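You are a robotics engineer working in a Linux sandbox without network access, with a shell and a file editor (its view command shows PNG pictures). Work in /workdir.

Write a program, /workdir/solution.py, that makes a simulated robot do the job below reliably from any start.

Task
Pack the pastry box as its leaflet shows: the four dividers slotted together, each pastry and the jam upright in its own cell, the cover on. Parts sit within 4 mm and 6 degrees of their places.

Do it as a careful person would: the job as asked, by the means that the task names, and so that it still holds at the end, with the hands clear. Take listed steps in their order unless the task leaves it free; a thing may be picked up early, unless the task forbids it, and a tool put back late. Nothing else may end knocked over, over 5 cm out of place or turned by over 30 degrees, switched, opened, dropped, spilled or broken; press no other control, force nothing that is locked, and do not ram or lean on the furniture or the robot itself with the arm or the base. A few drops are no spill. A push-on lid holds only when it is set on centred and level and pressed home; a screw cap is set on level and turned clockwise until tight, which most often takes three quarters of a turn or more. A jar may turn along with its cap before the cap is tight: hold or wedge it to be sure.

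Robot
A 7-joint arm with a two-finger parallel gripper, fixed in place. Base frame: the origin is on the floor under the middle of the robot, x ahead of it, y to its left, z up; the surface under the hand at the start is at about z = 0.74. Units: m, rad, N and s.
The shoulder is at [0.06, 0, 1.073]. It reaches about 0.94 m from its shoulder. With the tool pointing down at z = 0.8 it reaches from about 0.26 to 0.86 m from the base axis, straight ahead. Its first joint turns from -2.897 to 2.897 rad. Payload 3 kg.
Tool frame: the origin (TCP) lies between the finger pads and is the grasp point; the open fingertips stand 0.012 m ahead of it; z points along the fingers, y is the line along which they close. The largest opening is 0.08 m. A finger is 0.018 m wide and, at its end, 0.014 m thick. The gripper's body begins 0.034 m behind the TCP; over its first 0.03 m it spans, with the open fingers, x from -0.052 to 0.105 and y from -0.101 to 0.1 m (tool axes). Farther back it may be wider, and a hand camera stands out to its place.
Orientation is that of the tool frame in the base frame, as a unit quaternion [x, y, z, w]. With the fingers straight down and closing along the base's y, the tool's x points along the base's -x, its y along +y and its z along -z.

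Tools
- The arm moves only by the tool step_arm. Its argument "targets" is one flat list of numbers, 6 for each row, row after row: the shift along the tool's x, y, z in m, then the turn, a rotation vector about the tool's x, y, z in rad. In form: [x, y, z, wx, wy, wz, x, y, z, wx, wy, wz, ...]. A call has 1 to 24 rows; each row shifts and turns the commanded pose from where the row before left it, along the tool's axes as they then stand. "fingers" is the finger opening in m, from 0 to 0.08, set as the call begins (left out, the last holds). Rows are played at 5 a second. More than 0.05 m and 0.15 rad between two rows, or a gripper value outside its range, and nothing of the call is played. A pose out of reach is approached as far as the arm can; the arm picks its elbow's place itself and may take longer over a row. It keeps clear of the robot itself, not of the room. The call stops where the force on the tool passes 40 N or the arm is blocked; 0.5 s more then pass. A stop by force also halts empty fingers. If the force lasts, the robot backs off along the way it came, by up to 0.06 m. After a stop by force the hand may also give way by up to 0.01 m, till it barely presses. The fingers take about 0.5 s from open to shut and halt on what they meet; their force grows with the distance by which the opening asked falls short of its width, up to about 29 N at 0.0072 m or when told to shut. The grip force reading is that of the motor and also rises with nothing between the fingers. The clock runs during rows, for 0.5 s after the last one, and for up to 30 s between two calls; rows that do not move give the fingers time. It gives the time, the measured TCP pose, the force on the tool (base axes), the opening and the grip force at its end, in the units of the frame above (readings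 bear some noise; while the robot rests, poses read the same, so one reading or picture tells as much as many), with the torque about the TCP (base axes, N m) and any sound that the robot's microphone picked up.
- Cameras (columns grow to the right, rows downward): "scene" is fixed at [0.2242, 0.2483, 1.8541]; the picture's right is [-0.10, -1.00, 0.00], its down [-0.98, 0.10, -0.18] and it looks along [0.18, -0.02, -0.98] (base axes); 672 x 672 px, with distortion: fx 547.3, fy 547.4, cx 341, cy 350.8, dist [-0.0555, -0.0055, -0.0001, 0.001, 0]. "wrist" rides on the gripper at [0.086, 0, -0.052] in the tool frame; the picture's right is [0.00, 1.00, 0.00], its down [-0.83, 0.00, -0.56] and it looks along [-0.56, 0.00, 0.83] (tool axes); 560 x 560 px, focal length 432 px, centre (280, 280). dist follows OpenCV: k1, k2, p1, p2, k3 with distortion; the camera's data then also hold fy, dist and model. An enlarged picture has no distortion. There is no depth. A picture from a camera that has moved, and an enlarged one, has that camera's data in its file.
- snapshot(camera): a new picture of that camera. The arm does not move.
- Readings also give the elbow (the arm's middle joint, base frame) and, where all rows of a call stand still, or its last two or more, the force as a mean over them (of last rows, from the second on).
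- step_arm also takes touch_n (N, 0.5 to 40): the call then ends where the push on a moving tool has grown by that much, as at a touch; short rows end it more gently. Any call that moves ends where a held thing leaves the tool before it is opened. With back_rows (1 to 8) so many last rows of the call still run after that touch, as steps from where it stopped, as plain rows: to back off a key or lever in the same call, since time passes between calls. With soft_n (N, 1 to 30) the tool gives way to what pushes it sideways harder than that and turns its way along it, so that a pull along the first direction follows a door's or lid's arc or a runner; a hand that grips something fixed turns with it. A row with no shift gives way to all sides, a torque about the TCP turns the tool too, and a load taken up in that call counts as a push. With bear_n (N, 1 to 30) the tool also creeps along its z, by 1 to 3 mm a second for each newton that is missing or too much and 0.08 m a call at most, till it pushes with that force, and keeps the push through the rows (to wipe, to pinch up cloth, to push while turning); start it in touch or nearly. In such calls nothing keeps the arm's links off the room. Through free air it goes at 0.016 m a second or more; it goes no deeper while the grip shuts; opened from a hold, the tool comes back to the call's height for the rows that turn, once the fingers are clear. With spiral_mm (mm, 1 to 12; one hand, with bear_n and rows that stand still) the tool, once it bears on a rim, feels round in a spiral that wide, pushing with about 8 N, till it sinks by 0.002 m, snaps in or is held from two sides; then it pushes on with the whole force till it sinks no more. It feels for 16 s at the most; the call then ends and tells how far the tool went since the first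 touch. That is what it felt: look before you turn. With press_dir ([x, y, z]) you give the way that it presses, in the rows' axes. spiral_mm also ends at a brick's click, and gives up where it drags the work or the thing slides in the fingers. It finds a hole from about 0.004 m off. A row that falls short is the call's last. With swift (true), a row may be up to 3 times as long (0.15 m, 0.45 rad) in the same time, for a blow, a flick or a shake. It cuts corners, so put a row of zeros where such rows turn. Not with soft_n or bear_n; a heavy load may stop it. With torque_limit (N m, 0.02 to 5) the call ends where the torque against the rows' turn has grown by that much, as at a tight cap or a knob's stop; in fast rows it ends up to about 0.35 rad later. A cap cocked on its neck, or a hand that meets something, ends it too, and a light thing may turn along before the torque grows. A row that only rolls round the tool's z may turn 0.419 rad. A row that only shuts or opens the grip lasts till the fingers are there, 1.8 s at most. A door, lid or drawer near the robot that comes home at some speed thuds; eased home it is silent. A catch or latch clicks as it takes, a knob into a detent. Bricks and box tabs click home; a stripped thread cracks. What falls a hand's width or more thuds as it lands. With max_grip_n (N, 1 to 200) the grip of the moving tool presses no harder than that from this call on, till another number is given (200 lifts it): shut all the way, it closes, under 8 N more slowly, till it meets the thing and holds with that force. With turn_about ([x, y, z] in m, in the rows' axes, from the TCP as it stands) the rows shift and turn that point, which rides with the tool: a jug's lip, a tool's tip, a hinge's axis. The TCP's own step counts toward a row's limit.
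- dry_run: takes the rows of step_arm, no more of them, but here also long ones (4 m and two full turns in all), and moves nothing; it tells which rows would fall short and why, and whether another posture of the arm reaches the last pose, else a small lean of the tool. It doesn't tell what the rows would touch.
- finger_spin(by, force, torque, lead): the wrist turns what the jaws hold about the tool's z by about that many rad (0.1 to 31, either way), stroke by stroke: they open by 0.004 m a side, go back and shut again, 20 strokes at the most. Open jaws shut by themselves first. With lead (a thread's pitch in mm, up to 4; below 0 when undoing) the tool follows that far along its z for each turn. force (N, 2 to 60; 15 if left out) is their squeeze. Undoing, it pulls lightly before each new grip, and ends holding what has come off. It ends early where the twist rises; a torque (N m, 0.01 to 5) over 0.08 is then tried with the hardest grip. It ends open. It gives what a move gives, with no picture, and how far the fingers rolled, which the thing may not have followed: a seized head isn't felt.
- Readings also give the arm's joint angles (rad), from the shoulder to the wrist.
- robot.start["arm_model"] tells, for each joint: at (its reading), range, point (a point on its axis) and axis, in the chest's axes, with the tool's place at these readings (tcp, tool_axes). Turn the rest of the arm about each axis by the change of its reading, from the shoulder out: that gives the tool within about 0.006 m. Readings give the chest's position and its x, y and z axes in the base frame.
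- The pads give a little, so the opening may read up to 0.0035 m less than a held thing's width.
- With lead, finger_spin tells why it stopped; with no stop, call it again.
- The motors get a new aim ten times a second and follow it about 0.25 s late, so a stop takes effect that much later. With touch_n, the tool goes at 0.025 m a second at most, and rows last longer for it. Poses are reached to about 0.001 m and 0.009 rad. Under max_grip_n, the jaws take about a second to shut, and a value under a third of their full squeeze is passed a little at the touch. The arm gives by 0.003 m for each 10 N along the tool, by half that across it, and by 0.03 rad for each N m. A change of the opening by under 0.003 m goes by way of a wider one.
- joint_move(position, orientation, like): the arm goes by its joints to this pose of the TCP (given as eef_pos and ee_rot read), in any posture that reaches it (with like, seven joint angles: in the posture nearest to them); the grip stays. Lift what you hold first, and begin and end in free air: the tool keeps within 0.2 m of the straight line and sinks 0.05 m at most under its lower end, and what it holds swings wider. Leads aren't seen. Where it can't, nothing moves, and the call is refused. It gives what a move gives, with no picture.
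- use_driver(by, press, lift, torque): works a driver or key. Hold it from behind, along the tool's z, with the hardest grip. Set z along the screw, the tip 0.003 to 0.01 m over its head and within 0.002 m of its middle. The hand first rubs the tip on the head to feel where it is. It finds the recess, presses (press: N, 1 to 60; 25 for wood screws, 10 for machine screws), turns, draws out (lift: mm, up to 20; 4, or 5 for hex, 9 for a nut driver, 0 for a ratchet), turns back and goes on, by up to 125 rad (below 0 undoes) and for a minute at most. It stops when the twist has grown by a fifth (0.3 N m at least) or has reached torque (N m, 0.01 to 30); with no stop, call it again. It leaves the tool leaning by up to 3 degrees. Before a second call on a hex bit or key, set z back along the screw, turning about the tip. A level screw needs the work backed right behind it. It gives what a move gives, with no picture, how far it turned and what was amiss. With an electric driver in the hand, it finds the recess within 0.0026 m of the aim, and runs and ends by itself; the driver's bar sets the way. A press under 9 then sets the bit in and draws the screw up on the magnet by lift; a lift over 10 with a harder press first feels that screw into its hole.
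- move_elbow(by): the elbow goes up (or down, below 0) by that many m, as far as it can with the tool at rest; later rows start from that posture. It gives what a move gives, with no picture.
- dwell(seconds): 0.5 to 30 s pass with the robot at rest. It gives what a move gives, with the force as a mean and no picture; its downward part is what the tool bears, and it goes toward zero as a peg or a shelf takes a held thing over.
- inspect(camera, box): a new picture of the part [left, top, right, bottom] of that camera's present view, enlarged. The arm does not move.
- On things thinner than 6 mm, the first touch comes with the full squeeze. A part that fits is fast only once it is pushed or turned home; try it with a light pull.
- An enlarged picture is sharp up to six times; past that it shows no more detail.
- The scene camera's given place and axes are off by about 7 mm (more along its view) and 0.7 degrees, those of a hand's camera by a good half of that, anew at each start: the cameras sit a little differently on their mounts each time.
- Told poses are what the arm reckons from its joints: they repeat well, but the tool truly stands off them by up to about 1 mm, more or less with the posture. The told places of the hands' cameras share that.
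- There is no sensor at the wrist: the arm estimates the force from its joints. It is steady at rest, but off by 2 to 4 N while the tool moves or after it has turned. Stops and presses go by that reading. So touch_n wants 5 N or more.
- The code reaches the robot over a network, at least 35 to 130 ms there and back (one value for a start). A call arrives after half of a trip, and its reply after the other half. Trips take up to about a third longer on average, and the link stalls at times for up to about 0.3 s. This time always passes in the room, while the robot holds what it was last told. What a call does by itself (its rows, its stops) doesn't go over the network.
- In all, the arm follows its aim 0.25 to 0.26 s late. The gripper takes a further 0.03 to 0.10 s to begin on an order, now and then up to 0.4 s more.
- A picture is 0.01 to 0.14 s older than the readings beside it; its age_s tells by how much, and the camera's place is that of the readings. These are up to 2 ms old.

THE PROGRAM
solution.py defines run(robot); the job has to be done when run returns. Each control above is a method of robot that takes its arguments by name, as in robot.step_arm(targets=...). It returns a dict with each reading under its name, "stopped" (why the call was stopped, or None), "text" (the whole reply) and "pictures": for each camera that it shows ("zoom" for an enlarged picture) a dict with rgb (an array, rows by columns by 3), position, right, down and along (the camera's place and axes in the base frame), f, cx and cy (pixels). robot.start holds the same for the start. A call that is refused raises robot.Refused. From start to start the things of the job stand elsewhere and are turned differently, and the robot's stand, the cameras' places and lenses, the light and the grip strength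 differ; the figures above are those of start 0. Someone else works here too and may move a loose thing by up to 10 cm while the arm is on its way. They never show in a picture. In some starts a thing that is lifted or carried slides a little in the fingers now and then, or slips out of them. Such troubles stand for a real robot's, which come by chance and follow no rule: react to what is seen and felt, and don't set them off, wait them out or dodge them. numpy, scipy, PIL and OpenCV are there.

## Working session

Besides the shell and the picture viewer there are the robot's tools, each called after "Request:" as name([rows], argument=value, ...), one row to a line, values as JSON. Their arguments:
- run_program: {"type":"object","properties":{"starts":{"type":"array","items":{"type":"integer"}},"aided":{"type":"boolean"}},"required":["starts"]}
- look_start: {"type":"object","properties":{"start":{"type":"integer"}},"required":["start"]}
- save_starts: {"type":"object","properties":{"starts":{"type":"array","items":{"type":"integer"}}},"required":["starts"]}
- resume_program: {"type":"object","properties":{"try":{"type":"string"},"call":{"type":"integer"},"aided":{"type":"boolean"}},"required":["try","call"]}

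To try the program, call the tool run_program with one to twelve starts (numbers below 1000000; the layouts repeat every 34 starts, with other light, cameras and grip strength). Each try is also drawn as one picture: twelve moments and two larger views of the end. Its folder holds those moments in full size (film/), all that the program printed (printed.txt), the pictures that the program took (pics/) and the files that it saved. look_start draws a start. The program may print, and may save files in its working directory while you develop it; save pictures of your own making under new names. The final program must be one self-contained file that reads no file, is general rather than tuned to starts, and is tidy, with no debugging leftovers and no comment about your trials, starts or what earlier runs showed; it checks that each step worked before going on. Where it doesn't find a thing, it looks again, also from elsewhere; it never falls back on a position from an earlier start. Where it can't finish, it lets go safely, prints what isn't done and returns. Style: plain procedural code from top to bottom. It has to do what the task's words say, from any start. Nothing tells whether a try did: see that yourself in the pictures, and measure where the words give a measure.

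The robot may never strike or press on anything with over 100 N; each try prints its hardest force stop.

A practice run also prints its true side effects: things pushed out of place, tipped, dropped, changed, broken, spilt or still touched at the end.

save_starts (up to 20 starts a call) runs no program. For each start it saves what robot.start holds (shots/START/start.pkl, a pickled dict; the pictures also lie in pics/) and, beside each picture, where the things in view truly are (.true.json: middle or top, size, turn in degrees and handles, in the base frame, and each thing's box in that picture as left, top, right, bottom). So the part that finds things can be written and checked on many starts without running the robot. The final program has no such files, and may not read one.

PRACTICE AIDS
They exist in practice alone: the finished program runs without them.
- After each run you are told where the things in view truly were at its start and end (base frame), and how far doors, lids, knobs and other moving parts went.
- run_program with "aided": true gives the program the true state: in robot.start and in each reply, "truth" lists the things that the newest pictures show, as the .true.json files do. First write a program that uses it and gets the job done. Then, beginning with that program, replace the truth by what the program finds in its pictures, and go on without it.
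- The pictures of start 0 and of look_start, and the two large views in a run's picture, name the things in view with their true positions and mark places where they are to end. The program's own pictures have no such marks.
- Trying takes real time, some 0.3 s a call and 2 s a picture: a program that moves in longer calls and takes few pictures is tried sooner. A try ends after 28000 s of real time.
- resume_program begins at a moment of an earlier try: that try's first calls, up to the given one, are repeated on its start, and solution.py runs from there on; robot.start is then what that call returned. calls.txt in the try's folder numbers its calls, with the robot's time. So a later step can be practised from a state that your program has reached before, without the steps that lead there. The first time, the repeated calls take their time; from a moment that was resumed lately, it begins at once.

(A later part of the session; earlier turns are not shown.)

```bash
cd /workdir && cat src/p7_motion.py
```

```text
# ---------------------------------------------------------------- moving and looking

WIDE = 0.08
CARRY = 0.055


def measured(job):
    return pose(job.reading["eef_pos"], Rotation.from_quat(job.reading["ee_rot"]).as_matrix())


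def move(job, path, rest=3, **options):
    """Leads the tool straight from pose to pose; tells whether it got to the last without a stop."""
    rows, at = [], job.tool
    for goal in path:
        far, angle = apart(at, goal)
        for left in range(int(max(far / 0.04, angle / 0.13)) + 1, 0, -1):
            before, at = at, between(at, goal, 1 / left)
            step = inverse(before) @ at
            rows.append(np.r_[step[:3, 3], turn_of(step[:3, :3])])
    rows += [np.zeros(6)] * rest
    for first in range(0, len(rows), 24):
        job.reading = job.robot.step_arm(targets=np.ravel(rows[first:first + 24]).tolist(), **options)
        if job.reading["stopped"]:
            break
    far, angle = apart(at, measured(job))
    arrived = not job.reading["stopped"] and far < 3 * MM and angle < 0.03
    job.tool = between(at, measured(job), 0.5 if arrived else 1)
    if job.held:
        job.held.pose = measured(job) @ job.hold
        if job.reading["stopped"] and job.reading["finger_force"] < 2:
            job.reading = job.robot.step_arm(targets=[0.0] * 36)
        if job.reading["finger_gap"] < 0.45 * job.gap:
            lose(job, job.held)
            job.held = None
    return arrived


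def line_up(job, tool):
    """Comes to rest at a pose close by, more exactly than a single move does."""
    for _ in range(4):
        move(job, [tool])
        if spread(measured(job), tool) < 0.3 * MM:
            break


def set_fingers(job, gap, force=200):
    """Opens or shuts the fingers and waits until they have come to rest."""
    job.gap = min(gap, WIDE)
    move(job, [], 3, fingers=float(job.gap), max_grip_n=force)
    for _ in range(4):
        before = job.reading["finger_gap"]
        if abs(before - job.gap) < MM or job.held:
            break
        move(job, [], 1)
        if abs(job.reading["finger_gap"] - before) < 0.4 * MM:
            break
    job.gap = job.reading["finger_gap"]


def room_on_way(job, tool):
    """How far the hand and its load stay from the known things and from any low unknown one."""
    room, lowest = room_for_hand(job, tool, job.gap, [job.held]), corners(tool, finger_blocks(job.gap))[:, 2].min()
    if job.held:
        load = tool @ job.hold, MODELS[job.held.kind].blocks
        room, lowest = min(room, room_of(job, *load, [job.held])), min(lowest, corners(*load)[:, 2].min())
    return min(room, lowest - job.table - 0.04) if strain(tool) < 1.4 else -1


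def route(job, goal):
    """The way to a pose: round about the shoulder, and higher or farther in where that is needed."""
    start, end = posture(job.tool), posture(goal)
    enough = min(0.02, room_on_way(job, job.tool), room_on_way(job, goal)) - 3 * MM
    best, most = None, -np.inf
    for rise, radius in ((0, 1), (0, 0.6), (0, 0.5), (0.02, 1), (0.04, 0.7), (0.04, 0.55), (0.04, 0.45),
                         (0.09, 0.6), (0.15, 0.45), (0.3, 0.45)):
        stances = [start, start.copy(), end.copy(), end]
        for via in stances[1:3]:
            via[4:] *= 1 if via[1] < radius else 0.5
            via[1:3] = min(via[1], radius), max(start[2], end[2]) + rise
        path = []
        for a, b in zip(stances, stances[1:]):
            count = int(np.linalg.norm((b - a) * (a[1], 1, 1, 0.3, 0.3, 0.3, 0.3)) / 0.033 + 0.97)
            path += [tool_at(a + (b - a) * (i + 1) / count) for i in range(count)]
        path = path[:-1] + [goal]
        room = min(room_on_way(job, tool) for tool in path)
        if room > most:
            best, most = path, room
        if room >= enough:
            break
    return best


def mend_posture(job):
    """Brings the elbow back above the arm where it has wandered to the side."""
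    if abs(job.reading["joint angles"][2]) > 0.45:
        side, _, _, spin = posture(job.tool)[:4]
        try:
            if room_on_way(job, job.tool) > 0.07:
                job.robot.joint_move(position=job.reading["eef_pos"], orientation=job.reading["ee_rot"],
                                     like=[float(side), 0, 0, 2.2, 0, 0.8, float(-spin)])
            else:
                job.robot.move_elbow(by=0.3)
        except job.robot.Refused:
            pass
        move(job, [])


def travel(job, goal):
    """Goes to a pose through free air; tells whether it got there, with its load if it had one."""
    load = job.held
    for wander in (0.9, np.inf):
        arrived = move(job, route(job, goal))
        if job.held is not load:
            return False
        if (not arrived and apart(job.tool, goal)[0] > 3 * MM) or abs(job.reading["joint angles"][2]) > wander:
            side, radius, height, spin = posture(job.tool)[:4]
            easy = np.r_[side, np.clip(radius, 0.45, 0.6), max(height, job.table + 0.2), spin, 0, 0, 0]
            move(job, route(job, tool_at(easy)))
        mend_posture(job)
        if apart(job.tool, goal)[0] < 3 * MM and apart(job.tool, goal)[1] < 0.05:
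            return job.held is load
    return False


def look(job):
    picture = job.robot.snapshot(camera="wrist")["pictures"]["wrist"]
    return new_view(picture, job.reading["eef_pos"], job.reading["finger_gap"])


def viewpoint(target, spin, pitch, distance):
    """The tool pose from which the camera has this point in the middle of its picture."""
    axes = downward(bearing(target - SHOULDER) + spin) @ turn(pitch * Y)
    return pose(target - axes @ (distance * MOUNT[:3, 2] + MOUNT[:3, 3]), axes)


def can_look(job, tool, target):
    camera = (tool @ MOUNT)[:3, 3]
    return (strain(tool) < 0.8 and room_on_way(job, tool) > 0.025
            and not any(behind(thing.pose, MODELS[thing.kind].blocks, target[None], camera)[0]
                        for thing in job.things if thing.kind == "leaflet"))


def overlook(job, place, distance=0.3, count=1, spin=None):
    """Views of a place on the counter from above, each from another side."""
    target, views = np.r_[place[:2], job.table + 0.02], []
    for _ in range(count):
        wish = posture(job.tool)[3] if spin is None or views else spin
        options = []
        for turned, pitch, extra in itertools.product(np.arange(-1.6, 3.3, 0.4), (0.6, 0.35, 0.1), (0, 0.08)):
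            tool = viewpoint(target, turned, pitch, distance + extra)
            again = max([0] + [np.pi - apart(tool, view.tool)[1] for view in views])
            options.append((0.4 * abs(turned - wish) + 2 * abs(pitch - 0.4) + 10 * extra + 1.2 * again, tool))
        tool = next((tool for _, tool in sorted(options, key=lambda option: option[0])
                     if can_look(job, tool, target)), None)
        if tool is not None and travel(job, tool):
            views.append(look(job))
    return views


def look_closely(job, place):
    """Slanting views of a place from close by, all the way round."""
    target, views = np.r_[place[:2], job.table + 0.02], []
    for spin in sorted((-1.5, 0, 1.5, 3), reverse=bool(posture(job.tool)[3] > 0.8)):
        tools = [viewpoint(target, spin + turned, pitch, distance)
                 for pitch, distance in ((-0.15, 0.18), (0, 0.2), (0.15, 0.22), (0.35, 0.24))
                 for turned in (0, 0.4, -0.4)]
        tool = next((tool for tool in tools if can_look(job, tool, target)), None)
        if tool is not None and travel(job, tool):
            views.append(look(job))
    return views
```

```bash
cd /workdir && cp solution.py solution_clean2.py
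```

```text
(no output)
```

Request:
run_program(starts=[13619,13621,13622,13624,13626,13627,13629,13630,13631,13633,13605,13616])

```text
start 13619: the program ran to its end; ended at 761 s after 414 calls; force stops 0; side effects: none; picture: runs/037_start13619/film.png
truly, at the start (base frame, m): pastry box middle [0.553, 0.384, 0.752], turned -48.0 degrees; long divider middle [0.451, 0.598, 0.75], turned -44.0 degrees; short divider middle [0.513, 0.654, 0.752], turned -45.0 degrees; long divider middle [0.491, 0.633, 0.752], turned -45.0 degrees; short divider middle [0.534, 0.675, 0.752], turned -45.0 degrees; mini chocolate roll middle [0.468, 0.275, 0.755], turned 54.0 degrees; mini cinnamon swirl middle [0.671, 0.49, 0.755], turned -162.0 degrees; mini croissant middle [0.638, 0.094, 0.756], turned -32.0 degrees; mini brioche middle [0.735, -0.001, 0.759], turned 70.0 degrees; mini jam pot middle [0.81, 0.116, 0.762], turned 29.0 degrees; mini brioche middle [0.742, 0.349, 0.759], turned -180.0 degrees; mini croissant middle [0.715, 0.43, 0.756], turned -155.0 degrees; mini cinnamon swirl middle [0.808, 0.274, 0.756], turned -132.0 degrees; mini chocolate roll middle [0.874, 0.184, 0.757], turned 48.0 degrees; box cover middle [0.353, 0.527, 0.779], turned 125.0 degrees
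truly, at the end (base frame, m): pastry box middle [0.553, 0.384, 0.752], turned -48.0 degrees; box cover middle [0.552, 0.385, 0.782], turned -48.0 degrees; leaflet middle [0.86, 0.532, 0.873], turned -44.0 degrees; pastry pan middle [0.82, 0.17, 0.753], turned -44.0 degrees
The box is packed.

start 13621: the program ran to its end; ended at 747 s after 383 calls; force stops 0; side effects: none; picture: runs/037_start13621/film.png
truly, at the start (base frame, m): pastry box middle [0.492, 0.363, 0.752], turned 76.0 degrees; long divider middle [0.295, 0.575, 0.752], turned -43.0 degrees; short divider middle [0.371, 0.583, 0.752], turned -45.0 degrees; long divider middle [0.35, 0.562, 0.752], turned -45.0 degrees; short divider middle [0.392, 0.605, 0.752], turned -45.0 degrees; mini chocolate roll middle [0.62, 0.182, 0.757], turned -134.0 degrees; mini cinnamon swirl middle [0.314, 0.239, 0.755], turned -10.0 degrees; mini croissant middle [0.659, 0.235, 0.757], turned -38.0 degrees; mini brioche middle [0.564, 0.133, 0.761], turned 156.0 degrees; mini jam pot middle [0.458, 0.06, 0.761], turned 153.0 degrees; mini brioche middle [0.541, -0.019, 0.759], turned 159.0 degrees; mini croissant middle [0.418, 0.143, 0.756], turned 146.0 degrees; mini cinnamon swirl middle [0.726, 0.198, 0.756], turned 8.0 degrees; mini chocolate roll middle [0.756, 0.103, 0.757], turned 29.0 degrees; box cover middle [0.228, 0.451, 0.779], turned 134.0 degrees; feed shelf middle [0.065, 0.602, 0.75], turned 45.0 degrees
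truly, at the end (base frame, m): pastry box middle [0.492, 0.364, 0.752], turned 76.0 degrees; box cover middle [0.493, 0.363, 0.782], turned 76.0 degrees; leaflet middle [0.717, 0.495, 0.873], turned -46.0 degrees; pastry pan middle [0.662, 0.131, 0.753], turned -42.0 degrees
The box is packed.

start 13622: the program ran to its end; ended at 795 s after 409 calls; force stops 0; side effects: none; picture: runs/037_start13622/film.png
truly, at the start (base frame, m): pastry box middle [0.431, 0.481, 0.752], turned -45.0 degrees; long divider middle [0.293, 0.691, 0.75], turned -45.0 degrees; short divider middle [0.336, 0.76, 0.752], turned -45.0 degrees; long divider middle [0.315, 0.739, 0.752], turned -45.0 degrees; short divider middle [0.357, 0.781, 0.752], turned -45.0 degrees; mini chocolate roll middle [0.599, 0.501, 0.755], turned 37.0 degrees; mini cinnamon swirl middle [0.761, 0.356, 0.755], turned 94.0 degrees; mini croissant middle [0.598, 0.331, 0.757], turned -40.0 degrees; mini brioche middle [0.499, 0.601, 0.759], turned -140.0 degrees; mini jam pot middle [0.424, 0.273, 0.761], turned 4.0 degrees; mini brioche middle [0.369, 0.333, 0.759], turned 175.0 degrees; mini croissant middle [0.644, 0.191, 0.757], turned 101.0 degrees; mini cinnamon swirl middle [0.557, 0.26, 0.756], turned 175.0 degrees; mini chocolate roll middle [0.817, 0.413, 0.755], turned 128.0 degrees; box cover middle [0.18, 0.612, 0.779], turned 117.0 degrees; pastry pan middle [0.596, 0.226, 0.753], turned -44.0 degrees
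truly, at the end (base frame, m): pastry box middle [0.432, 0.481, 0.752], turned -45.0 degrees; box cover middle [0.433, 0.48, 0.782], turned -45.0 degrees; leaflet middle [0.641, 0.715, 0.873], turned -39.0 degrees; pastry pan middle [0.596, 0.226, 0.753], turned -44.0 degrees
The box is packed.

start 13624: the program ran to its end; ended at 1052 s after 500 calls; force stops 0; side effects: none; picture: runs/037_start13624/film.png
truly, at the start (base frame, m): pastry box middle [0.519, 0.32, 0.752], turned -130.0 degrees; long divider middle [0.368, 0.573, 0.752], turned -45.0 degrees; short divider middle [0.407, 0.619, 0.752], turned -45.0 degrees; long divider middle [0.385, 0.598, 0.752], turned -45.0 degrees; short divider middle [0.428, 0.64, 0.752], turned -45.0 degrees; mini chocolate roll middle [0.704, 0.154, 0.757], turned -137.0 degrees; mini cinnamon swirl middle [0.786, 0.17, 0.756], turned -84.0 degrees; mini croissant middle [0.691, 0.267, 0.757], turned -123.0 degrees; mini brioche middle [0.45, 0.144, 0.759], turned -59.0 degrees; mini jam pot middle [0.718, 0.072, 0.762], turned -98.0 degrees; mini brioche middle [0.912, 0.249, 0.759], turned 46.0 degrees; mini croissant middle [0.827, 0.058, 0.756], turned 64.0 degrees; mini cinnamon swirl middle [0.771, 0.004, 0.755], turned 149.0 degrees; mini chocolate roll middle [0.611, -0.025, 0.755], turned 157.0 degrees; box cover middle [0.285, 0.445, 0.779], turned -73.0 degrees; leaflet middle [0.7, 0.59, 0.873], turned -39.0 degrees
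truly, at the end (base frame, m): pastry box middle [0.517, 0.321, 0.752], turned -130.0 degrees; box cover middle [0.518, 0.322, 0.782], turned -130.0 degrees; pastry pan middle [0.688, 0.139, 0.753], turned -45.0 degrees; leaflet middle [0.7, 0.59, 0.873], turned -39.0 degrees
The box is packed.

start 13626: the program ran to its end; ended at 837 s after 424 calls; force stops 0; side effects: none; picture: runs/037_start13626/film.png
truly, at the start (base frame, m): pastry box middle [0.327, 0.463, 0.752], turned 111.0 degrees; long divider middle [0.346, 0.665, 0.752], turned -45.0 degrees; short divider middle [0.336, 0.76, 0.752], turned -45.0 degrees; long divider middle [0.282, 0.77, 0.752], turned -49.0 degrees; short divider middle [0.357, 0.781, 0.752], turned -45.0 degrees; mini chocolate roll middle [0.512, 0.279, 0.757], turned -38.0 degrees; mini cinnamon swirl middle [0.473, 0.205, 0.755], turned -33.0 degrees; mini croissant middle [0.593, 0.075, 0.756], turned -125.0 degrees; mini brioche middle [0.399, 0.276, 0.759], turned -169.0 degrees; mini jam pot middle [0.74, 0.206, 0.761], turned 0.0 degrees; mini brioche middle [0.506, 0.596, 0.759], turned -92.0 degrees; mini croissant middle [0.763, 0.427, 0.756], turned 44.0 degrees; mini cinnamon swirl middle [0.611, 0.382, 0.756], turned 68.0 degrees; mini chocolate roll middle [0.718, 0.315, 0.757], turned 70.0 degrees; box cover middle [0.134, 0.644, 0.779], turned 135.0 degrees; pastry pan middle [0.617, 0.281, 0.753], turned -45.0 degrees
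truly, at the end (base frame, m): pastry box middle [0.327, 0.462, 0.752], turned 111.0 degrees; box cover middle [0.328, 0.462, 0.782], turned 111.0 degrees; pastry pan middle [0.617, 0.281, 0.753], turned -45.0 degrees; leaflet middle [0.657, 0.714, 0.873], turned -53.0 degrees
The box is packed.

start 13627: the program ran to its end; ended at 894 s after 485 calls; force stops 0; side effects: none; picture: runs/037_start13627/film.png
truly, at the start (base frame, m): pastry box middle [0.437, 0.397, 0.752], turned -49.0 degrees; long divider middle [0.293, 0.647, 0.752], turned -45.0 degrees; short divider middle [0.336, 0.689, 0.752], turned -45.0 degrees; long divider middle [0.315, 0.668, 0.752], turned -45.0 degrees; short divider middle [0.357, 0.711, 0.752], turned -45.0 degrees; mini chocolate roll middle [0.733, 0.211, 0.757], turned 43.0 degrees; mini cinnamon swirl middle [0.538, 0.254, 0.756], turned -81.0 degrees; mini croissant middle [0.798, 0.426, 0.756], turned -141.0 degrees; mini brioche middle [0.583, 0.001, 0.759], turned -76.0 degrees; mini jam pot middle [0.405, 0.239, 0.761], turned -31.0 degrees; mini brioche middle [0.709, 0.107, 0.759], turned -82.0 degrees; mini croissant middle [0.632, 0.427, 0.756], turned -31.0 degrees; mini cinnamon swirl middle [0.588, 0.173, 0.756], turned 97.0 degrees; mini chocolate roll middle [0.465, 0.137, 0.755], turned 0.0 degrees; box cover middle [0.21, 0.534, 0.779], turned 40.0 degrees; pastry pan middle [0.617, 0.211, 0.753], turned -45.0 degrees
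truly, at the end (base frame, m): pastry box middle [0.437, 0.396, 0.752], turned -49.0 degrees; box cover middle [0.436, 0.397, 0.782], turned -49.0 degrees; pastry pan middle [0.617, 0.211, 0.753], turned -45.0 degrees; leaflet middle [0.64, 0.656, 0.873], turned -47.0 degrees
The box is packed.

start 13629: the program ran to its end; ended at 871 s after 467 calls; force stops 0; side effects: none; picture: runs/037_start13629/film.png
truly, at the start (base frame, m): pastry box middle [0.36, 0.37, 0.752], turned 84.0 degrees; long divider middle [0.229, 0.607, 0.75], turned -46.0 degrees; short divider middle [0.301, 0.654, 0.752], turned -45.0 degrees; long divider middle [0.279, 0.633, 0.752], turned -45.0 degrees; short divider middle [0.322, 0.675, 0.752], turned -45.0 degrees; mini chocolate roll middle [0.519, 0.204, 0.757], turned 0.0 degrees; mini cinnamon swirl middle [0.823, 0.253, 0.755], turned -110.0 degrees; mini croissant middle [0.577, 0.286, 0.757], turned 147.0 degrees; mini brioche middle [0.433, 0.078, 0.759], turned 133.0 degrees; mini jam pot middle [0.556, -0.04, 0.761], turned -113.0 degrees; mini brioche middle [0.602, 0.189, 0.761], turned 152.0 degrees; mini croissant middle [0.514, 0.108, 0.757], turned -52.0 degrees; mini cinnamon swirl middle [0.506, 0.006, 0.755], turned 35.0 degrees; mini chocolate roll middle [0.686, 0.178, 0.757], turned -37.0 degrees; box cover middle [0.143, 0.518, 0.779], turned -41.0 degrees; pastry pan middle [0.581, 0.175, 0.753], turned -45.0 degrees
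truly, at the end (base frame, m): pastry box middle [0.36, 0.37, 0.752], turned 84.0 degrees; box cover middle [0.36, 0.37, 0.782], turned 84.0 degrees; pastry pan middle [0.581, 0.175, 0.753], turned -45.0 degrees; leaflet middle [0.678, 0.513, 0.873], turned -46.0 degrees
The box is packed.

start 13630: the program ran to its end; ended at 694 s after 386 calls; force stops 0; side effects: none; picture: runs/037_start13630/film.png
truly, at the start (base frame, m): pastry box middle [0.52, 0.358, 0.752], turned -141.0 degrees; long divider middle [0.354, 0.549, 0.75], turned -49.0 degrees; short divider middle [0.442, 0.583, 0.752], turned -45.0 degrees; long divider middle [0.421, 0.562, 0.752], turned -45.0 degrees; short divider middle [0.463, 0.605, 0.752], turned -45.0 degrees; mini chocolate roll middle [0.502, 0.149, 0.755], turned -155.0 degrees; mini cinnamon swirl middle [0.631, -0.048, 0.755], turned -48.0 degrees; mini croissant middle [0.697, 0.008, 0.757], turned 137.0 degrees; mini brioche middle [0.428, 0.193, 0.759], turned 102.0 degrees; mini jam pot middle [0.909, 0.174, 0.761], turned 43.0 degrees; mini brioche middle [0.794, -0.028, 0.759], turned 63.0 degrees; mini croissant middle [0.745, 0.169, 0.757], turned 69.0 degrees; mini cinnamon swirl middle [0.676, 0.294, 0.755], turned -173.0 degrees; mini chocolate roll middle [0.694, 0.112, 0.757], turned -107.0 degrees; box cover middle [0.263, 0.445, 0.779], turned -133.0 degrees; pastry pan middle [0.723, 0.105, 0.753], turned -45.0 degrees
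truly, at the end (base frame, m): pastry box middle [0.519, 0.359, 0.752], turned -142.0 degrees; box cover middle [0.519, 0.359, 0.782], turned -142.0 degrees; leaflet middle [0.775, 0.448, 0.873], turned -49.0 degrees; pastry pan middle [0.723, 0.105, 0.753], turned -45.0 degrees
The box is packed.

start 13631: the program ran to its end; ended at 1488 s after 890 calls; force stops 0; side effects: none; picture: runs/037_start13631/film.png
truly, at the start (base frame, m): pastry box middle [0.401, 0.336, 0.752], turned 126.0 degrees; long divider middle [0.258, 0.612, 0.752], turned -45.0 degrees; short divider middle [0.301, 0.654, 0.752], turned -45.0 degrees; long divider middle [0.279, 0.633, 0.752], turned -45.0 degrees; short divider middle [0.322, 0.675, 0.752], turned -45.0 degrees; mini chocolate roll middle [0.486, 0.049, 0.755], turned -43.0 degrees; mini cinnamon swirl middle [0.403, 0.545, 0.755], turned 21.0 degrees; mini croissant middle [0.568, 0.156, 0.757], turned -143.0 degrees; mini brioche middle [0.564, -0.018, 0.759], turned -166.0 degrees; mini jam pot middle [0.596, 0.235, 0.762], turned -70.0 degrees; mini brioche middle [0.548, 0.431, 0.759], turned -85.0 degrees; mini croissant middle [0.338, 0.185, 0.756], turned 21.0 degrees; mini cinnamon swirl middle [0.748, 0.283, 0.755], turned -151.0 degrees; mini chocolate roll middle [0.69, 0.209, 0.757], turned 67.0 degrees; box cover middle [0.161, 0.491, 0.779], turned -98.0 degrees; feed shelf middle [-0.006, 0.673, 0.75], turned 45.0 degrees
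truly, at the end (base frame, m): pastry box middle [0.4, 0.336, 0.752], turned 126.0 degrees; box cover middle [0.401, 0.336, 0.782], turned 126.0 degrees; pastry pan middle [0.623, 0.188, 0.753], turned -48.0 degrees; leaflet middle [0.652, 0.58, 0.873], turned -39.0 degrees
The box is packed.

start 13633: the program ran to its end; ended at 665 s after 369 calls; force stops 0; side effects: none; picture: runs/037_start13633/film.png
truly, at the start (base frame, m): pastry box middle [0.466, 0.43, 0.752], turned -37.0 degrees; long divider middle [0.293, 0.647, 0.752], turned -45.0 degrees; short divider middle [0.336, 0.689, 0.752], turned -45.0 degrees; long divider middle [0.237, 0.657, 0.75], turned -46.0 degrees; short divider middle [0.357, 0.711, 0.752], turned -45.0 degrees; mini chocolate roll middle [0.463, 0.124, 0.755], turned -147.0 degrees; mini cinnamon swirl middle [0.824, 0.342, 0.755], turned 63.0 degrees; mini croissant middle [0.341, 0.323, 0.756], turned -73.0 degrees; mini brioche middle [0.525, 0.074, 0.759], turned -1.0 degrees; mini jam pot middle [0.61, 0.022, 0.761], turned -146.0 degrees; mini brioche middle [0.508, 0.218, 0.761], turned -166.0 degrees; mini croissant middle [0.57, 0.164, 0.757], turned -53.0 degrees; mini cinnamon swirl middle [0.409, 0.257, 0.755], turned 16.0 degrees; mini chocolate roll middle [0.634, 0.118, 0.757], turned 111.0 degrees; box cover middle [0.176, 0.529, 0.779], turned 52.0 degrees; pastry pan middle [0.617, 0.211, 0.753], turned -45.0 degrees
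truly, at the end (base frame, m): pastry box middle [0.466, 0.431, 0.752], turned -37.0 degrees; box cover middle [0.466, 0.431, 0.782], turned -37.0 degrees; leaflet middle [0.671, 0.58, 0.873], turned -38.0 degrees; pastry pan middle [0.617, 0.211, 0.753], turned -45.0 degrees
The box is packed.

start 13605: the program ran to its end; ended at 744 s after 390 calls; force stops 0; side effects: none; picture: runs/037_start13605/film.png
truly, at the start (base frame, m): pastry box middle [0.297, 0.45, 0.752], turned 71.0 degrees; long divider middle [0.223, 0.718, 0.752], turned -45.0 degrees; short divider middle [0.265, 0.76, 0.752], turned -45.0 degrees; long divider middle [0.244, 0.739, 0.752], turned -45.0 degrees; short divider middle [0.286, 0.781, 0.752], turned -45.0 degrees; mini chocolate roll middle [0.659, 0.18, 0.755], turned -139.0 degrees; mini cinnamon swirl middle [0.554, 0.27, 0.756], turned 158.0 degrees; mini croissant middle [0.388, 0.606, 0.756], turned -17.0 degrees; mini brioche middle [0.345, 0.255, 0.759], turned -136.0 degrees; mini jam pot middle [0.501, 0.231, 0.762], turned -51.0 degrees; mini brioche middle [0.763, 0.352, 0.759], turned 178.0 degrees; mini croissant middle [0.466, 0.129, 0.756], turned 76.0 degrees; mini cinnamon swirl middle [0.71, 0.406, 0.755], turned 174.0 degrees; mini chocolate roll middle [0.478, 0.543, 0.755], turned -19.0 degrees; box cover middle [0.088, 0.636, 0.779], turned -27.0 degrees; pastry pan middle [0.546, 0.281, 0.753], turned -45.0 degrees
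truly, at the end (base frame, m): pastry box middle [0.297, 0.45, 0.752], turned 71.0 degrees; box cover middle [0.297, 0.451, 0.782], turned 71.0 degrees; pastry pan middle [0.546, 0.281, 0.753], turned -45.0 degrees; leaflet middle [0.58, 0.703, 0.873], turned -41.0 degrees
The box is packed.

start 13616: the program ran to its end; ended at 735 s after 400 calls; force stops 0; side effects: none; picture: runs/037_start13616/film.png
truly, at the start (base frame, m): pastry box middle [0.502, 0.401, 0.752], turned -47.0 degrees; long divider middle [0.329, 0.612, 0.752], turned -45.0 degrees; short divider middle [0.371, 0.654, 0.752], turned -45.0 degrees; long divider middle [0.35, 0.633, 0.752], turned -45.0 degrees; short divider middle [0.392, 0.675, 0.752], turned -45.0 degrees; mini chocolate roll middle [0.579, 0.218, 0.757], turned 10.0 degrees; mini cinnamon swirl middle [0.285, 0.395, 0.755], turned -132.0 degrees; mini croissant middle [0.795, 0.356, 0.756], turned 96.0 degrees; mini brioche middle [0.481, 0.106, 0.759], turned -31.0 degrees; mini jam pot middle [0.564, 0.016, 0.761], turned 95.0 degrees; mini brioche middle [0.429, 0.252, 0.759], turned -177.0 degrees; mini croissant middle [0.752, 0.168, 0.757], turned 141.0 degrees; mini cinnamon swirl middle [0.679, 0.092, 0.756], turned 132.0 degrees; mini chocolate roll middle [0.643, 0.289, 0.757], turned 31.0 degrees; box cover middle [0.209, 0.549, 0.779], turned -129.0 degrees; leaflet middle [0.641, 0.636, 0.873], turned -50.0 degrees
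truly, at the end (base frame, m): pastry box middle [0.502, 0.401, 0.752], turned -48.0 degrees; box cover middle [0.502, 0.401, 0.782], turned -48.0 degrees; leaflet middle [0.641, 0.636, 0.873], turned -50.0 degrees; pastry pan middle [0.652, 0.175, 0.753], turned -45.0 degrees
The box is packed.
```

```bash
cd /workdir; timeout 560 python dev/verify.py 037; cat dev/verify.py; cat runs/037_start13631/printed.txt; head -5 runs/037_start13631/calls.txt | cut -c1-250
```

```text
037_start13605 ['403', '400'] worst 1.2 mm (short divider), 1.0 deg (croissant), match 0.71 (swirl)
037_start13616 ['413', '410'] worst 1.4 mm (chocolate roll), 2.6 deg (croissant), match 0.78 (short divider)
037_start13619 ['432', '429'] worst 1.7 mm (short divider), 1.6 deg (croissant), match 0.77 (long divider)
037_start13621 ['400', '395'] worst 1.3 mm (short divider), 0.9 deg (croissant), match 0.77 (swirl)
037_start13622 ['426', '423'] worst 1.7 mm (croissant), 2.6 deg (croissant), match 0.75 (short divider)
037_start13624 ['521', '517'] worst 1.5 mm (short divider), 1.2 deg (croissant), match 0.71 (swirl)
037_start13626 ['441', '437'] worst 1.1 mm (short divider), 2.7 deg (croissant), match 0.71 (long divider)
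037_start13627 ['510', '507'] worst 1.9 mm (short divider), 1.4 deg (croissant), match 0.72 (long divider)
037_start13629 ['488', '485'] worst 1.8 mm (brioche), 3.0 deg (chocolate roll), match 0.73 (swirl)
037_start13630 ['403', '399'] worst 2.3 mm (jam), 0.4 deg (chocolate roll), match 0.71 (short divider)
037_start13631 ['902', '899'] worst 2.1 mm (croissant), 2.9 deg (croissant), match 0.72 (swirl)
037_start13633 ['386', '382'] worst 1.8 mm (swirl), 1.7 deg (croissant), match 0.76 (swirl)
exec(open('/workdir/dev/lab.py').read())
import json
def pic(f):
    j=json.load(open(f[:-3]+'json')); j['rgb']=cv2.imread(f)[:,:,::-1]; j.setdefault('f',j.get('fx'))
    R=np.array([j[k] for k in('right','down','along')]).T@MOUNT[:3,:3].T
    v=new_view(j,np.array(j['position'])-R@np.array([.0863,0,-.051]),.08); v.rgb=j['rgb']; v.n=os.path.basename(f)[:3]; return v
ims=[]
for d in sorted(sum([glob.glob('/workdir/runs/%s*'%a) for a in sys.argv[1:]],[])):
    F=sorted(glob.glob(d+'/pics/*_wrist.png'),key=lambda f:int(os.path.basename(f).split('_')[0])); first=[pic(f) for f in F[1:14]]
    job=SimpleNamespace(mount=MOUNT.copy(),things=[],doubt=.004,table=.74,held=None,lost=[],neutral=np.median([v.usual for v in first[:5]],axis=0))
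    mid=np.mean([(lambda e:e[:3,3]+e[:3,2]*(.75-e[2,3])/e[2,2])(eye(job,v)) for v in [pic(F[-1])]],axis=0)
    discover(job,first[:5],mid,.25,['box']); box=known(job,'box'); calibrate(job,box,first); job.doubt=.001; read_heading(job,box,first[5:])
    P=places_in_box()[:-1]; good=[]
    for f in F[::-1][:30]:
        v=pic(f); b=fit(job,new_thing('box',box.pose),[v],12*MM); job.things=[b]
        if b.match>.5 and b.seen>.6 and eye(job,v)[2,3]>.93 and np.linalg.norm(project(job,v,(b.pose[:3,3]+.02*Z)[None])[0]-280)<25: good.append(v)
        elif good and len(good)<2: good=[]
        job.things=[]
        if len(good)==2: break
    if len(good)<2: print(os.path.basename(d),'no views'); continue
    job.things=[box]; fit(job,box,good,12*MM); T=[new_thing(p.kind,box.pose@p.pose) for p in P]; job.things+=T
    fit(job,box,good,3*MM); out=[]
    for _ in range(2):
        for p,t in zip(P,T): fit(job,t,good,(5 if t.kind in PASTRIES else 2)*MM)
    for p,t in zip(P,T):
        l=inverse(box.pose@p.pose)@t.pose; per=MODELS[t.kind].period
        out.append((np.linalg.norm(l[:2,3])/MM,abs(np.degrees(wrap(bearing(l[:3,0]),per))) if per else 0,t.match,t.kind))
    w=[max(out,key=lambda o:o[0]),max(out,key=lambda o:o[1]),min(out,key=lambda o:o[2])]
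    print(os.path.basename(d),[v.n for v in good],'worst %.1f mm (%s), %.1f deg (%s), match %.2f (%s)'%(w[0][0],w[0][3],w[1][1],w[1][3],w[2][2],w[2][3]),flush=True)
    v=max(good,key=lambda v:-eye(job,v)[2,2]); xs,ys=np.meshgrid(np.arange(-110,110,.55),np.arange(95,-95,-.55))
    px=project(job,v,apply(box.pose,np.dstack([xs,ys,xs*0+23])*MM)).astype(np.float32)
    ims.append(label(cv2.remap(np.ascontiguousarray(v.rgb[:,:,::-1]),px,None,cv2.INTER_CUBIC),os.path.basename(d)))
sheet('/workdir/view/a.png',ims,4)
The box is packed.
1 2.0 s step_arm
2 3.1 s step_arm
3 8.6 s step_arm
4 13.3 s step_arm
5 13.4 s snapshot
```

View /workdir/view/a.png

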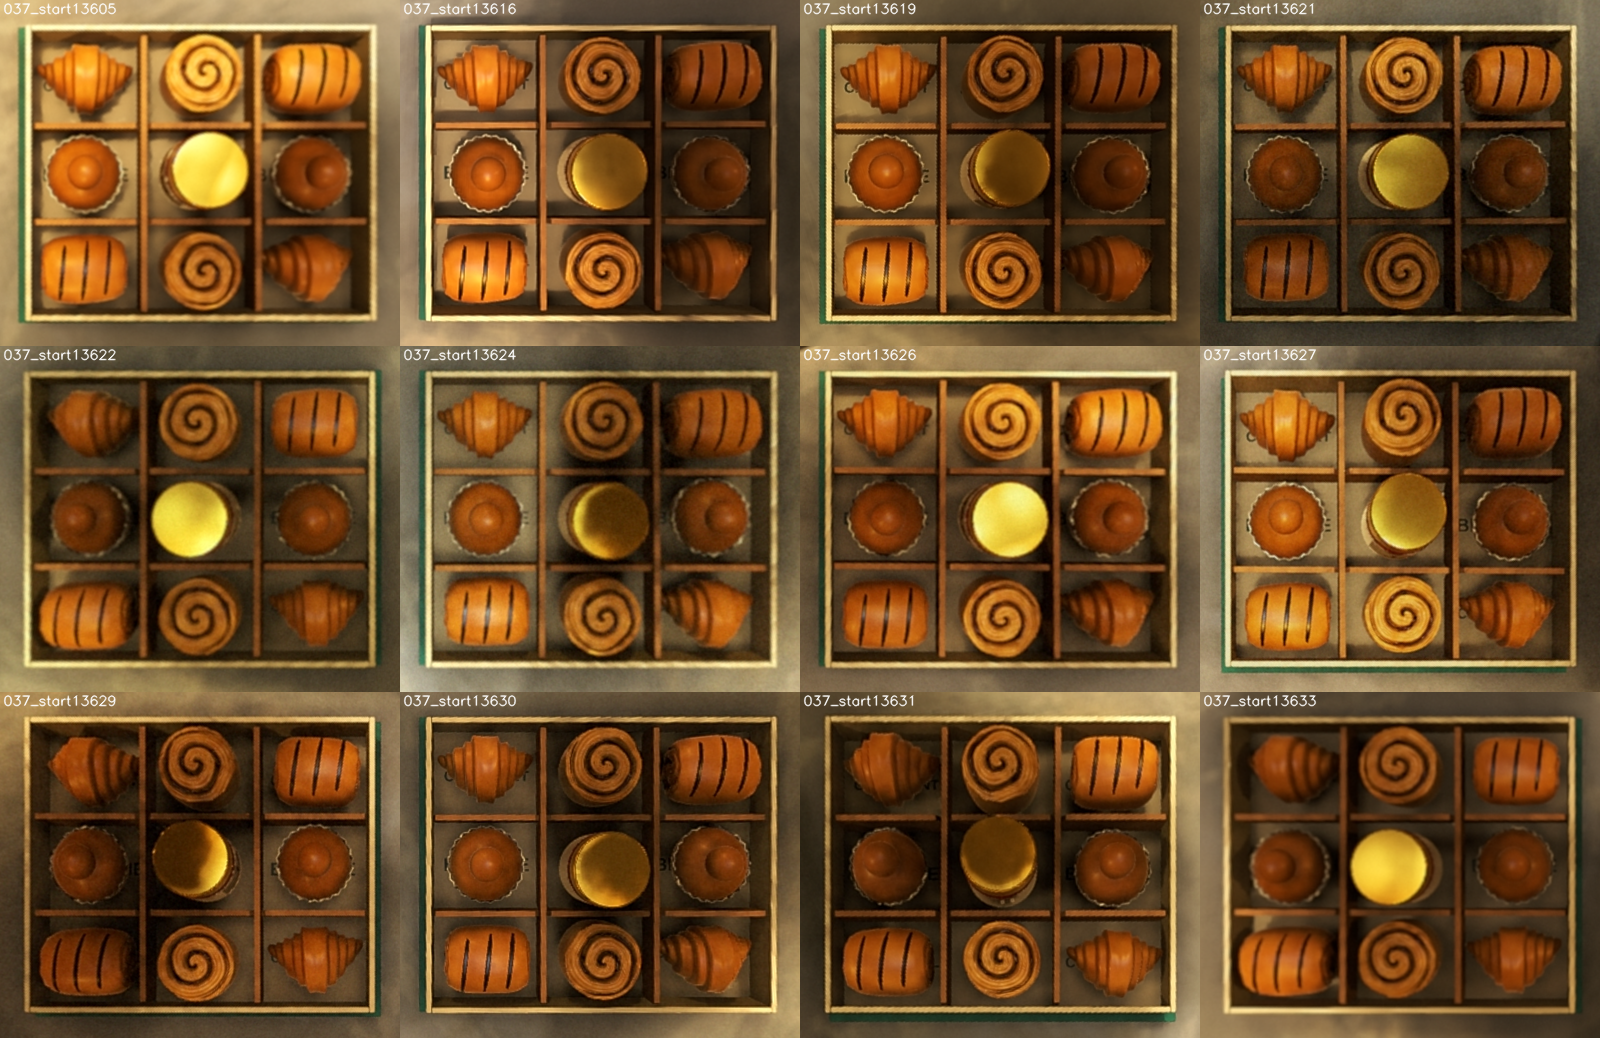

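View /workdir/runs/037_start13631/film.png

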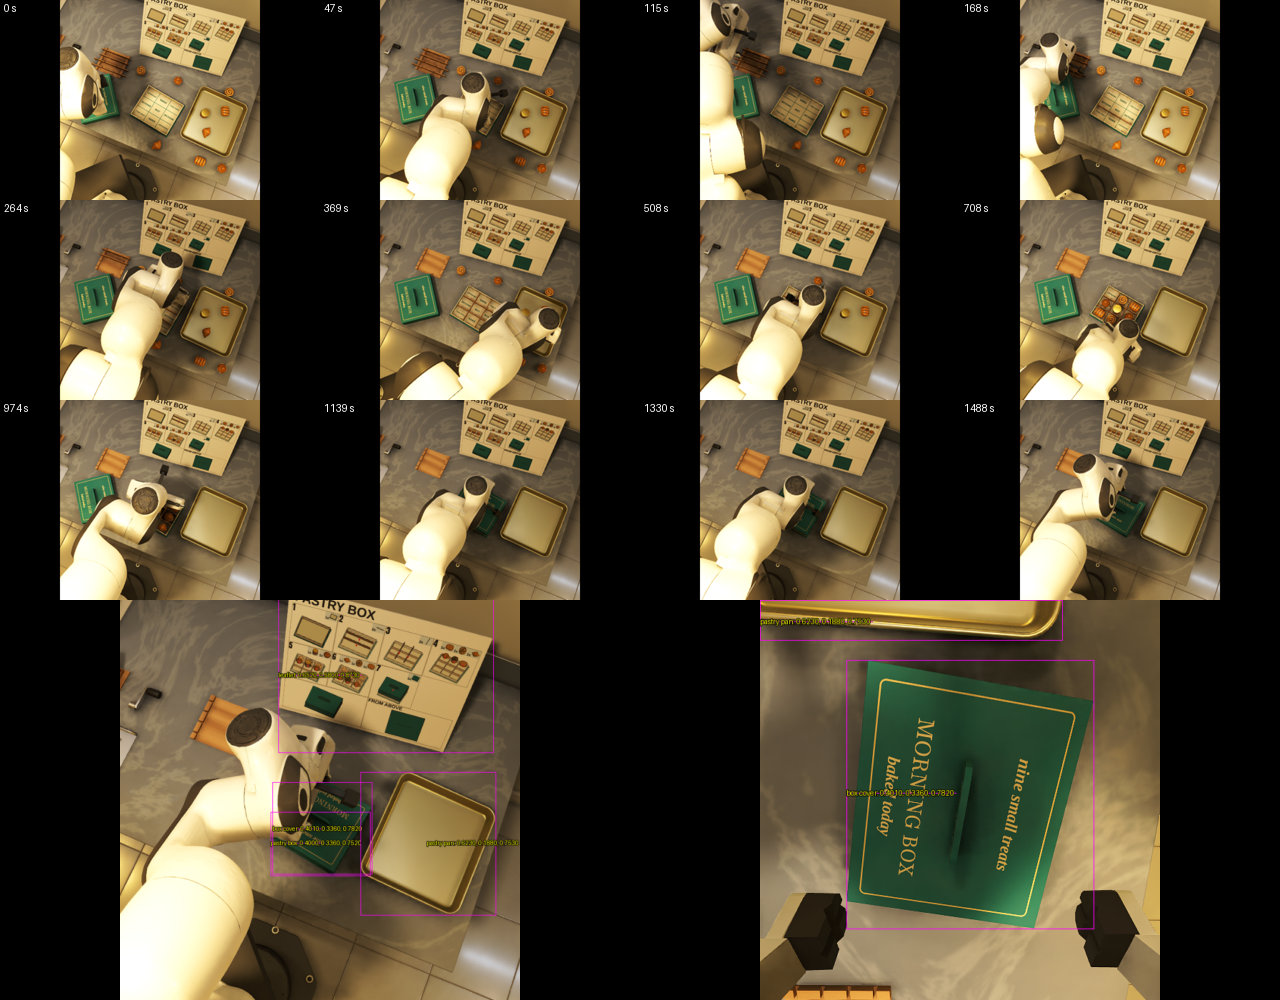

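```bash
cd /workdir && ls runs/037_start13631 runs/037_start13631/film; ls runs/037_start13631/pics | grep wrist.png | tr '\n' ' ' | sed 's/_wrist.png//g'; echo; awk '{print $1,$2,$4,$5,$6,$7,$8}' runs/037_start13631/calls.txt | sed 's/step_arm/s/;s/snapshot/P/' | awk 'NR>400' | tr '\n' '|' | sed 's/ *|/|/g' | cut -c1-6000
```

```text
runs/037_start13631:
calls.txt
film
film.png
pics
printed.txt
solution.py

runs/037_start13631/film:
00_0s.png
01_47s.png
02_115s.png
03_168s.png
04_264s.png
05_369s.png
06_508s.png
07_708s.png
08_974s.png
09_1139s.png
10_1330s.png
11_1488s.png
000 006 011 014 016 021 025 027 030 032 035 037 040 042 049 053 057 059 069 077 083 089 091 100 108 112 115 119 122 124 128 133 138 140 150 161 167 171 173 182 190 193 197 199 206 211 215 218 221 224 230 233 236 239 246 248 255 258 261 264 270 272 278 281 284 288 292 294 300 304 307 310 313 315 321 325 328 331 334 336 339 343 347 349 351 355 360 362 368 371 374 377 380 383 389 392 395 398 401 403 410 413 416 419 423 425 434 437 440 443 445 454 495 536 578 587 591 594 598 600 608 643 686 726 740 743 746 751 753 761 801 839 883 896 899 902 908 910 920 946 
401 774.6 s|402 774.6 P|403 776.0 s|404 777.2 s|405 781.2 s|406 782.5 s|407 783.3 s|408 784.9 s|409 789.9 s|410 790.0 P|411 792.2 s|412 793.6 s|413 795.3 s|414 796.2 s|415 797.6 s|416 799.0 s|417 800.4 s|418 801.7 s|419 803.1 s|420 804.0 s|421 805.4 s|422 806.8 s|423 808.2 s|424 809.5 s|425 811.4 s|426 812.4 s|427 813.8 s|428 815.1 s|429 816.5 s|430 817.9 s|431 819.4 s|432 820.4 s|433 821.7 s|434 823.1 s|435 824.5 s|436 825.5 s|437 826.9 s|438 828.3 s|439 829.6 s|440 830.8 s|441 831.8 s|442 833.1 s|443 834.5 s|444 835.9 s|445 837.3 s|446 838.9 s|447 839.9 s|448 841.3 s|449 842.6 s|450 842.7 P|451 845.0 s|452 846.3 s|453 848.2 s|454 849.2 s|455 850.6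 s|456 851.9 s|457 853.3 s|458 854.7 s|459 856.3 s|460 857.2 s|461 858.6 s|462 860.5 s|463 861.4 s|464 862.8 s|465 864.2 s|466 865.5 s|467 866.9 s|468 868.5 s|469 869.4 s|470 870.8 s|471 872.2 s|472 873.5 s|473 874.9 s|474 876.5 s|475 877.4 s|476 878.8 s|477 880.2 s|478 881.5 s|479 882.9 s|480 884.3 s|481 885.3 s|482 886.6 s|483 888.0 s|484 889.4 s|485 890.8 s|486 892.4 s|487 893.4 s|488 894.7 s|489 896.1 s|490 896.2 P|491 898.4 s|492 899.8 s|493 901.2 s|494 902.6 s|495 904.0 s|496 905.9 s|497 906.9 s|498 908.3 s|499 909.7 s|500 911.1 s|501 912.1 s|502 913.4 s|503 914.8 s|504 916.2 s|505 917.6 s|506 919.0 s|507 920.0 s|508 921.4 s|509 922.7 s|510 924.1 s|511 925.5 s|512 926.9 s|513 927.8 s|514 929.2 s|515 930.6 s|516 931.9 s|517 933.3 s|518 934.8 s|519 935.7 s|520 937.1 s|521 938.4 s|522 939.4 s|523 940.8 s|524 942.2 s|525 943.5 s|526 944.9 s|527 946.3 s|528 947.3 s|529 948.7 s|530 953.7 s|531 953.8 P|532 956.1 s|533 957.5 s|534 961.6 s|535 962.6 s|536 963.9 s|537 965.5 s|538 967.1 s|539 969.7 s|540 969.7 P|541 971.0 s|542 974.4 s|543 974.4 P|544 979.9 s|545 982.2 s|546 982.3 P|547 984.2 s|548 989.6 s|549 992.1 s|550 992.2 P|551 994.9 s|552 995.0 P|553 996.3 s|554 997.5 s|555 1001.4 s|556 1002.8 s|557 1003.6 s|558 1005.1 s|559 1010.2 s|560 1010.2 P|561 1012.5 s|562 1013.9 s|563 1015.5 s|564 1016.5 s|565 1017.9 s|566 1019.3 s|567 1020.6 s|568 1021.5 s|569 1022.9 s|570 1024.3 s|571 1025.2 s|572 1026.6 s|573 1028.2 s|574 1029.1 s|575 1030.5 s|576 1031.9 s|577 1033.2 s|578 1034.7 s|579 1035.6 s|580 1037.0 s|581 1038.4 s|582 1039.7 s|583 1041.1 s|584 1042.4 s|585 1043.3 s|586 1044.7 s|587 1046.1 s|588 1047.5 s|589 1048.8 s|590 1050.2 s|591 1051.1 s|592 1052.5 s|593 1053.9 s|594 1054.0 P|595 1056.2 s|596 1057.6 s|597 1058.9 s|598 1060.3 s|599 1061.7 s|600 1063.3 s|601 1064.3 s|602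 1065.7 s|603 1067.0 s|604 1068.4 s|605 1069.8 s|606 1071.1 s|607 1072.1 s|608 1073.4 s|609 1074.8 s|610 1076.2 s|611 1077.5 s|612 1079.2 s|613 1080.2 s|614 1081.6 s|615 1083.0 s|616 1084.3 s|617 1085.8 s|618 1086.7 s|619 1088.1 s|620 1089.5 s|621 1090.9 s|622 1092.2 s|623 1093.4 s|624 1094.4 s|625 1095.8 s|626 1097.3 s|627 1098.3 s|628 1099.7 s|629 1101.0 s|630 1102.4 s|631 1103.8 s|632 1105.3 s|633 1106.3 s|634 1107.7 s|635 1109.0 s|636 1109.1 P|637 1111.3 s|638 1112.7 s|639 1114.1 s|640 1115.5 s|641 1116.8 s|642 1118.5 s|643 1119.4 s|644 1120.8 s|645 1122.2 s|646 1123.6 s|647 1124.9 s|648 1126.4 s|649 1127.4 s|650 1128.8 s|651 1130.2 s|652 1131.7 s|653 1132.7 s|654 1134.1 s|655 1135.4 s|656 1136.8 s|657 1137.8 s|658 1139.1 s|659 1140.5 s|660 1141.9 s|661 1142.8 s|662 1144.2 s|663 1145.6 s|664 1147.0 s|665 1148.4 s|666 1149.4 s|667 1150.8 s|668 1152.2 s|669 1153.9 s|670 1154.8 s|671 1156.2 s|672 1161.2 s|673 1162.1 move_elbow|674 1163.3 s|675 1163.3 P|676 1165.6 s|677 1167.0 s|678 1168.4 s|679 1169.8 s|680 1171.1 s|681 1174.3 s|682 1175.3 s|683 1176.7 s|684 1178.2 s|685 1179.8 s|686 1182.4 s|687 1184.5 joint_move|688 1185.6 s|689 1185.7 P|690 1186.9 s|691 1190.3 s|692 1190.4 P|693 1195.8 s|694 1198.2 s|695 1198.3 P|696 1200.0 s|697 1205.5 s|698 1208.0 s|699 1208.1 P|700 1210.8 s|701 1210.8 P|702 1211.7 s|703 1212.9 s|704 1216.8 s|705 1218.2 s|706 1219.0 s|707 1220.5 s|708 1225.6 s|709 1225.6 P|710 1227.9 s|711 1229.3 s|712 1230.6 s|713 1232.0 s|714 1233.4 s|715 1234.3 s|716 1235.7 s|717 1237.1 s|718 1238.5 s|719 1239.8 s|720 1241.5 s|721 1242.4 s|722 1243.8 s|723 1245.2 s|724 1246.5 s|725 1247.9 s|726 1249.3 s|727 1250.3 s|728 1251.6 s|729 1253.2 s|730 1254.1 s|731 1255.5 s|732 1256.9 s|733 1258.3 s|734 1259.3 s|735 1260.7 s|736 1262.0 s|737 1263.4 s|738 1264.7 s|739 1265.6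 s|740 1267.0 s|741 1268.4 s|742 1269.7 s|743 1271.1 s|744 1272.7 s|745 1273.7 s|746 1275.1 s|747 1276.4 s|748 1276.5 P|749 1278.8 s|750 1280.1 s|751 1281.5 s|752 1282.9 s|753 1284.2 s|754 1285.9 s|755 1286.9 s|756 1288.2 s|757 1289.6 s|758 1291.0 s|759 1292.3 s|760 1293.7 s|761 1294.7 s|762 1296.0 s|763 1297.4 s|764 1298.8 s|765 1300.1 s|766 1301.9 s|767 1302.8 s|768 1304.2 s|769 1305.7 s|770 1306.7 s|771 1308.0 s|772 1309.4 s|773 1310.8 s|774 1312.2 s|775 1313.6 s|776 1314.6 s|777 1316.0 s|778 1317.3 s|779 1318.3 s|780 1319.7 s|781 1321.1 s|782 1322.6 s|783 1323.6 s|784 1325.0 s|785 1326.3 s|786 1326.4 P|787 1328.7 s|788 1330.0 s|789 1331.4 s|790 1332.8 s|791 1334.1 s|792 1335.7 s|793 1336.7 s|794 1338.1 s|795 1339.5 s|796 1340.8 s|797 1342.2 s|798 1343.7 s|799 1344.7 s|800 1346.1 s|801 1347.5 s|802 1348.8 s|803 1350.2 s|804 1351.5 s|805 1352.5 s|806 1353.9 s|807 1355.2 s|808 1356.6 s|809 1358.0 s|810 1359.5 s|811 1360.5 s|812 1361.8 s|813 1363.2 s|814 1364.6 s|815 1365.5 s|816 1366.9 s|817 1368.3 s|818 1369.7 s|819 1371.0 s|820 1372.3 s|821 1373.3 s|822 1374.7 s|823 1376.0 s|824 1377.4 s|825 1378.9 s|826 1379.9 s|827 1381.3 s|828 1386.3 s|829 1386.4 P|830 1388.7 s|831 1390.0 s|832 1391.4 s|833 1392.8 s|834 1394.2 s|835 1397.7 s|836 1398.7 s|837 1400.1 s|838 1401.7 s|839 1403.4 s|840 1406.0 s|841 1406.1 P|842 1407.3 s|843 1410.7 s|844 1410.8 P|845 1416.2 s|846 1418.6 s|847 1418.6 P|848 1420.4 s|849 1425.8 s|850 1428.4 s|851 1430.2 joint_move|852 1431.4 s|853 1431.5 P|854 1434.2 s|855 1434.2 P|856 1435.6 s|857 1436.8 s|858 1440.7 s|859 1442.1 s|860 1442.9 s|861 1444.5 s|862 1449.5 s|863 1450.8 move_elbow|864 1452.0 s|865 1452.0 P|866 1454.3 s|867 1455.7 s|868 1457.0 s|869 1458.4 s|870 1459.8 s|871 1460
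```

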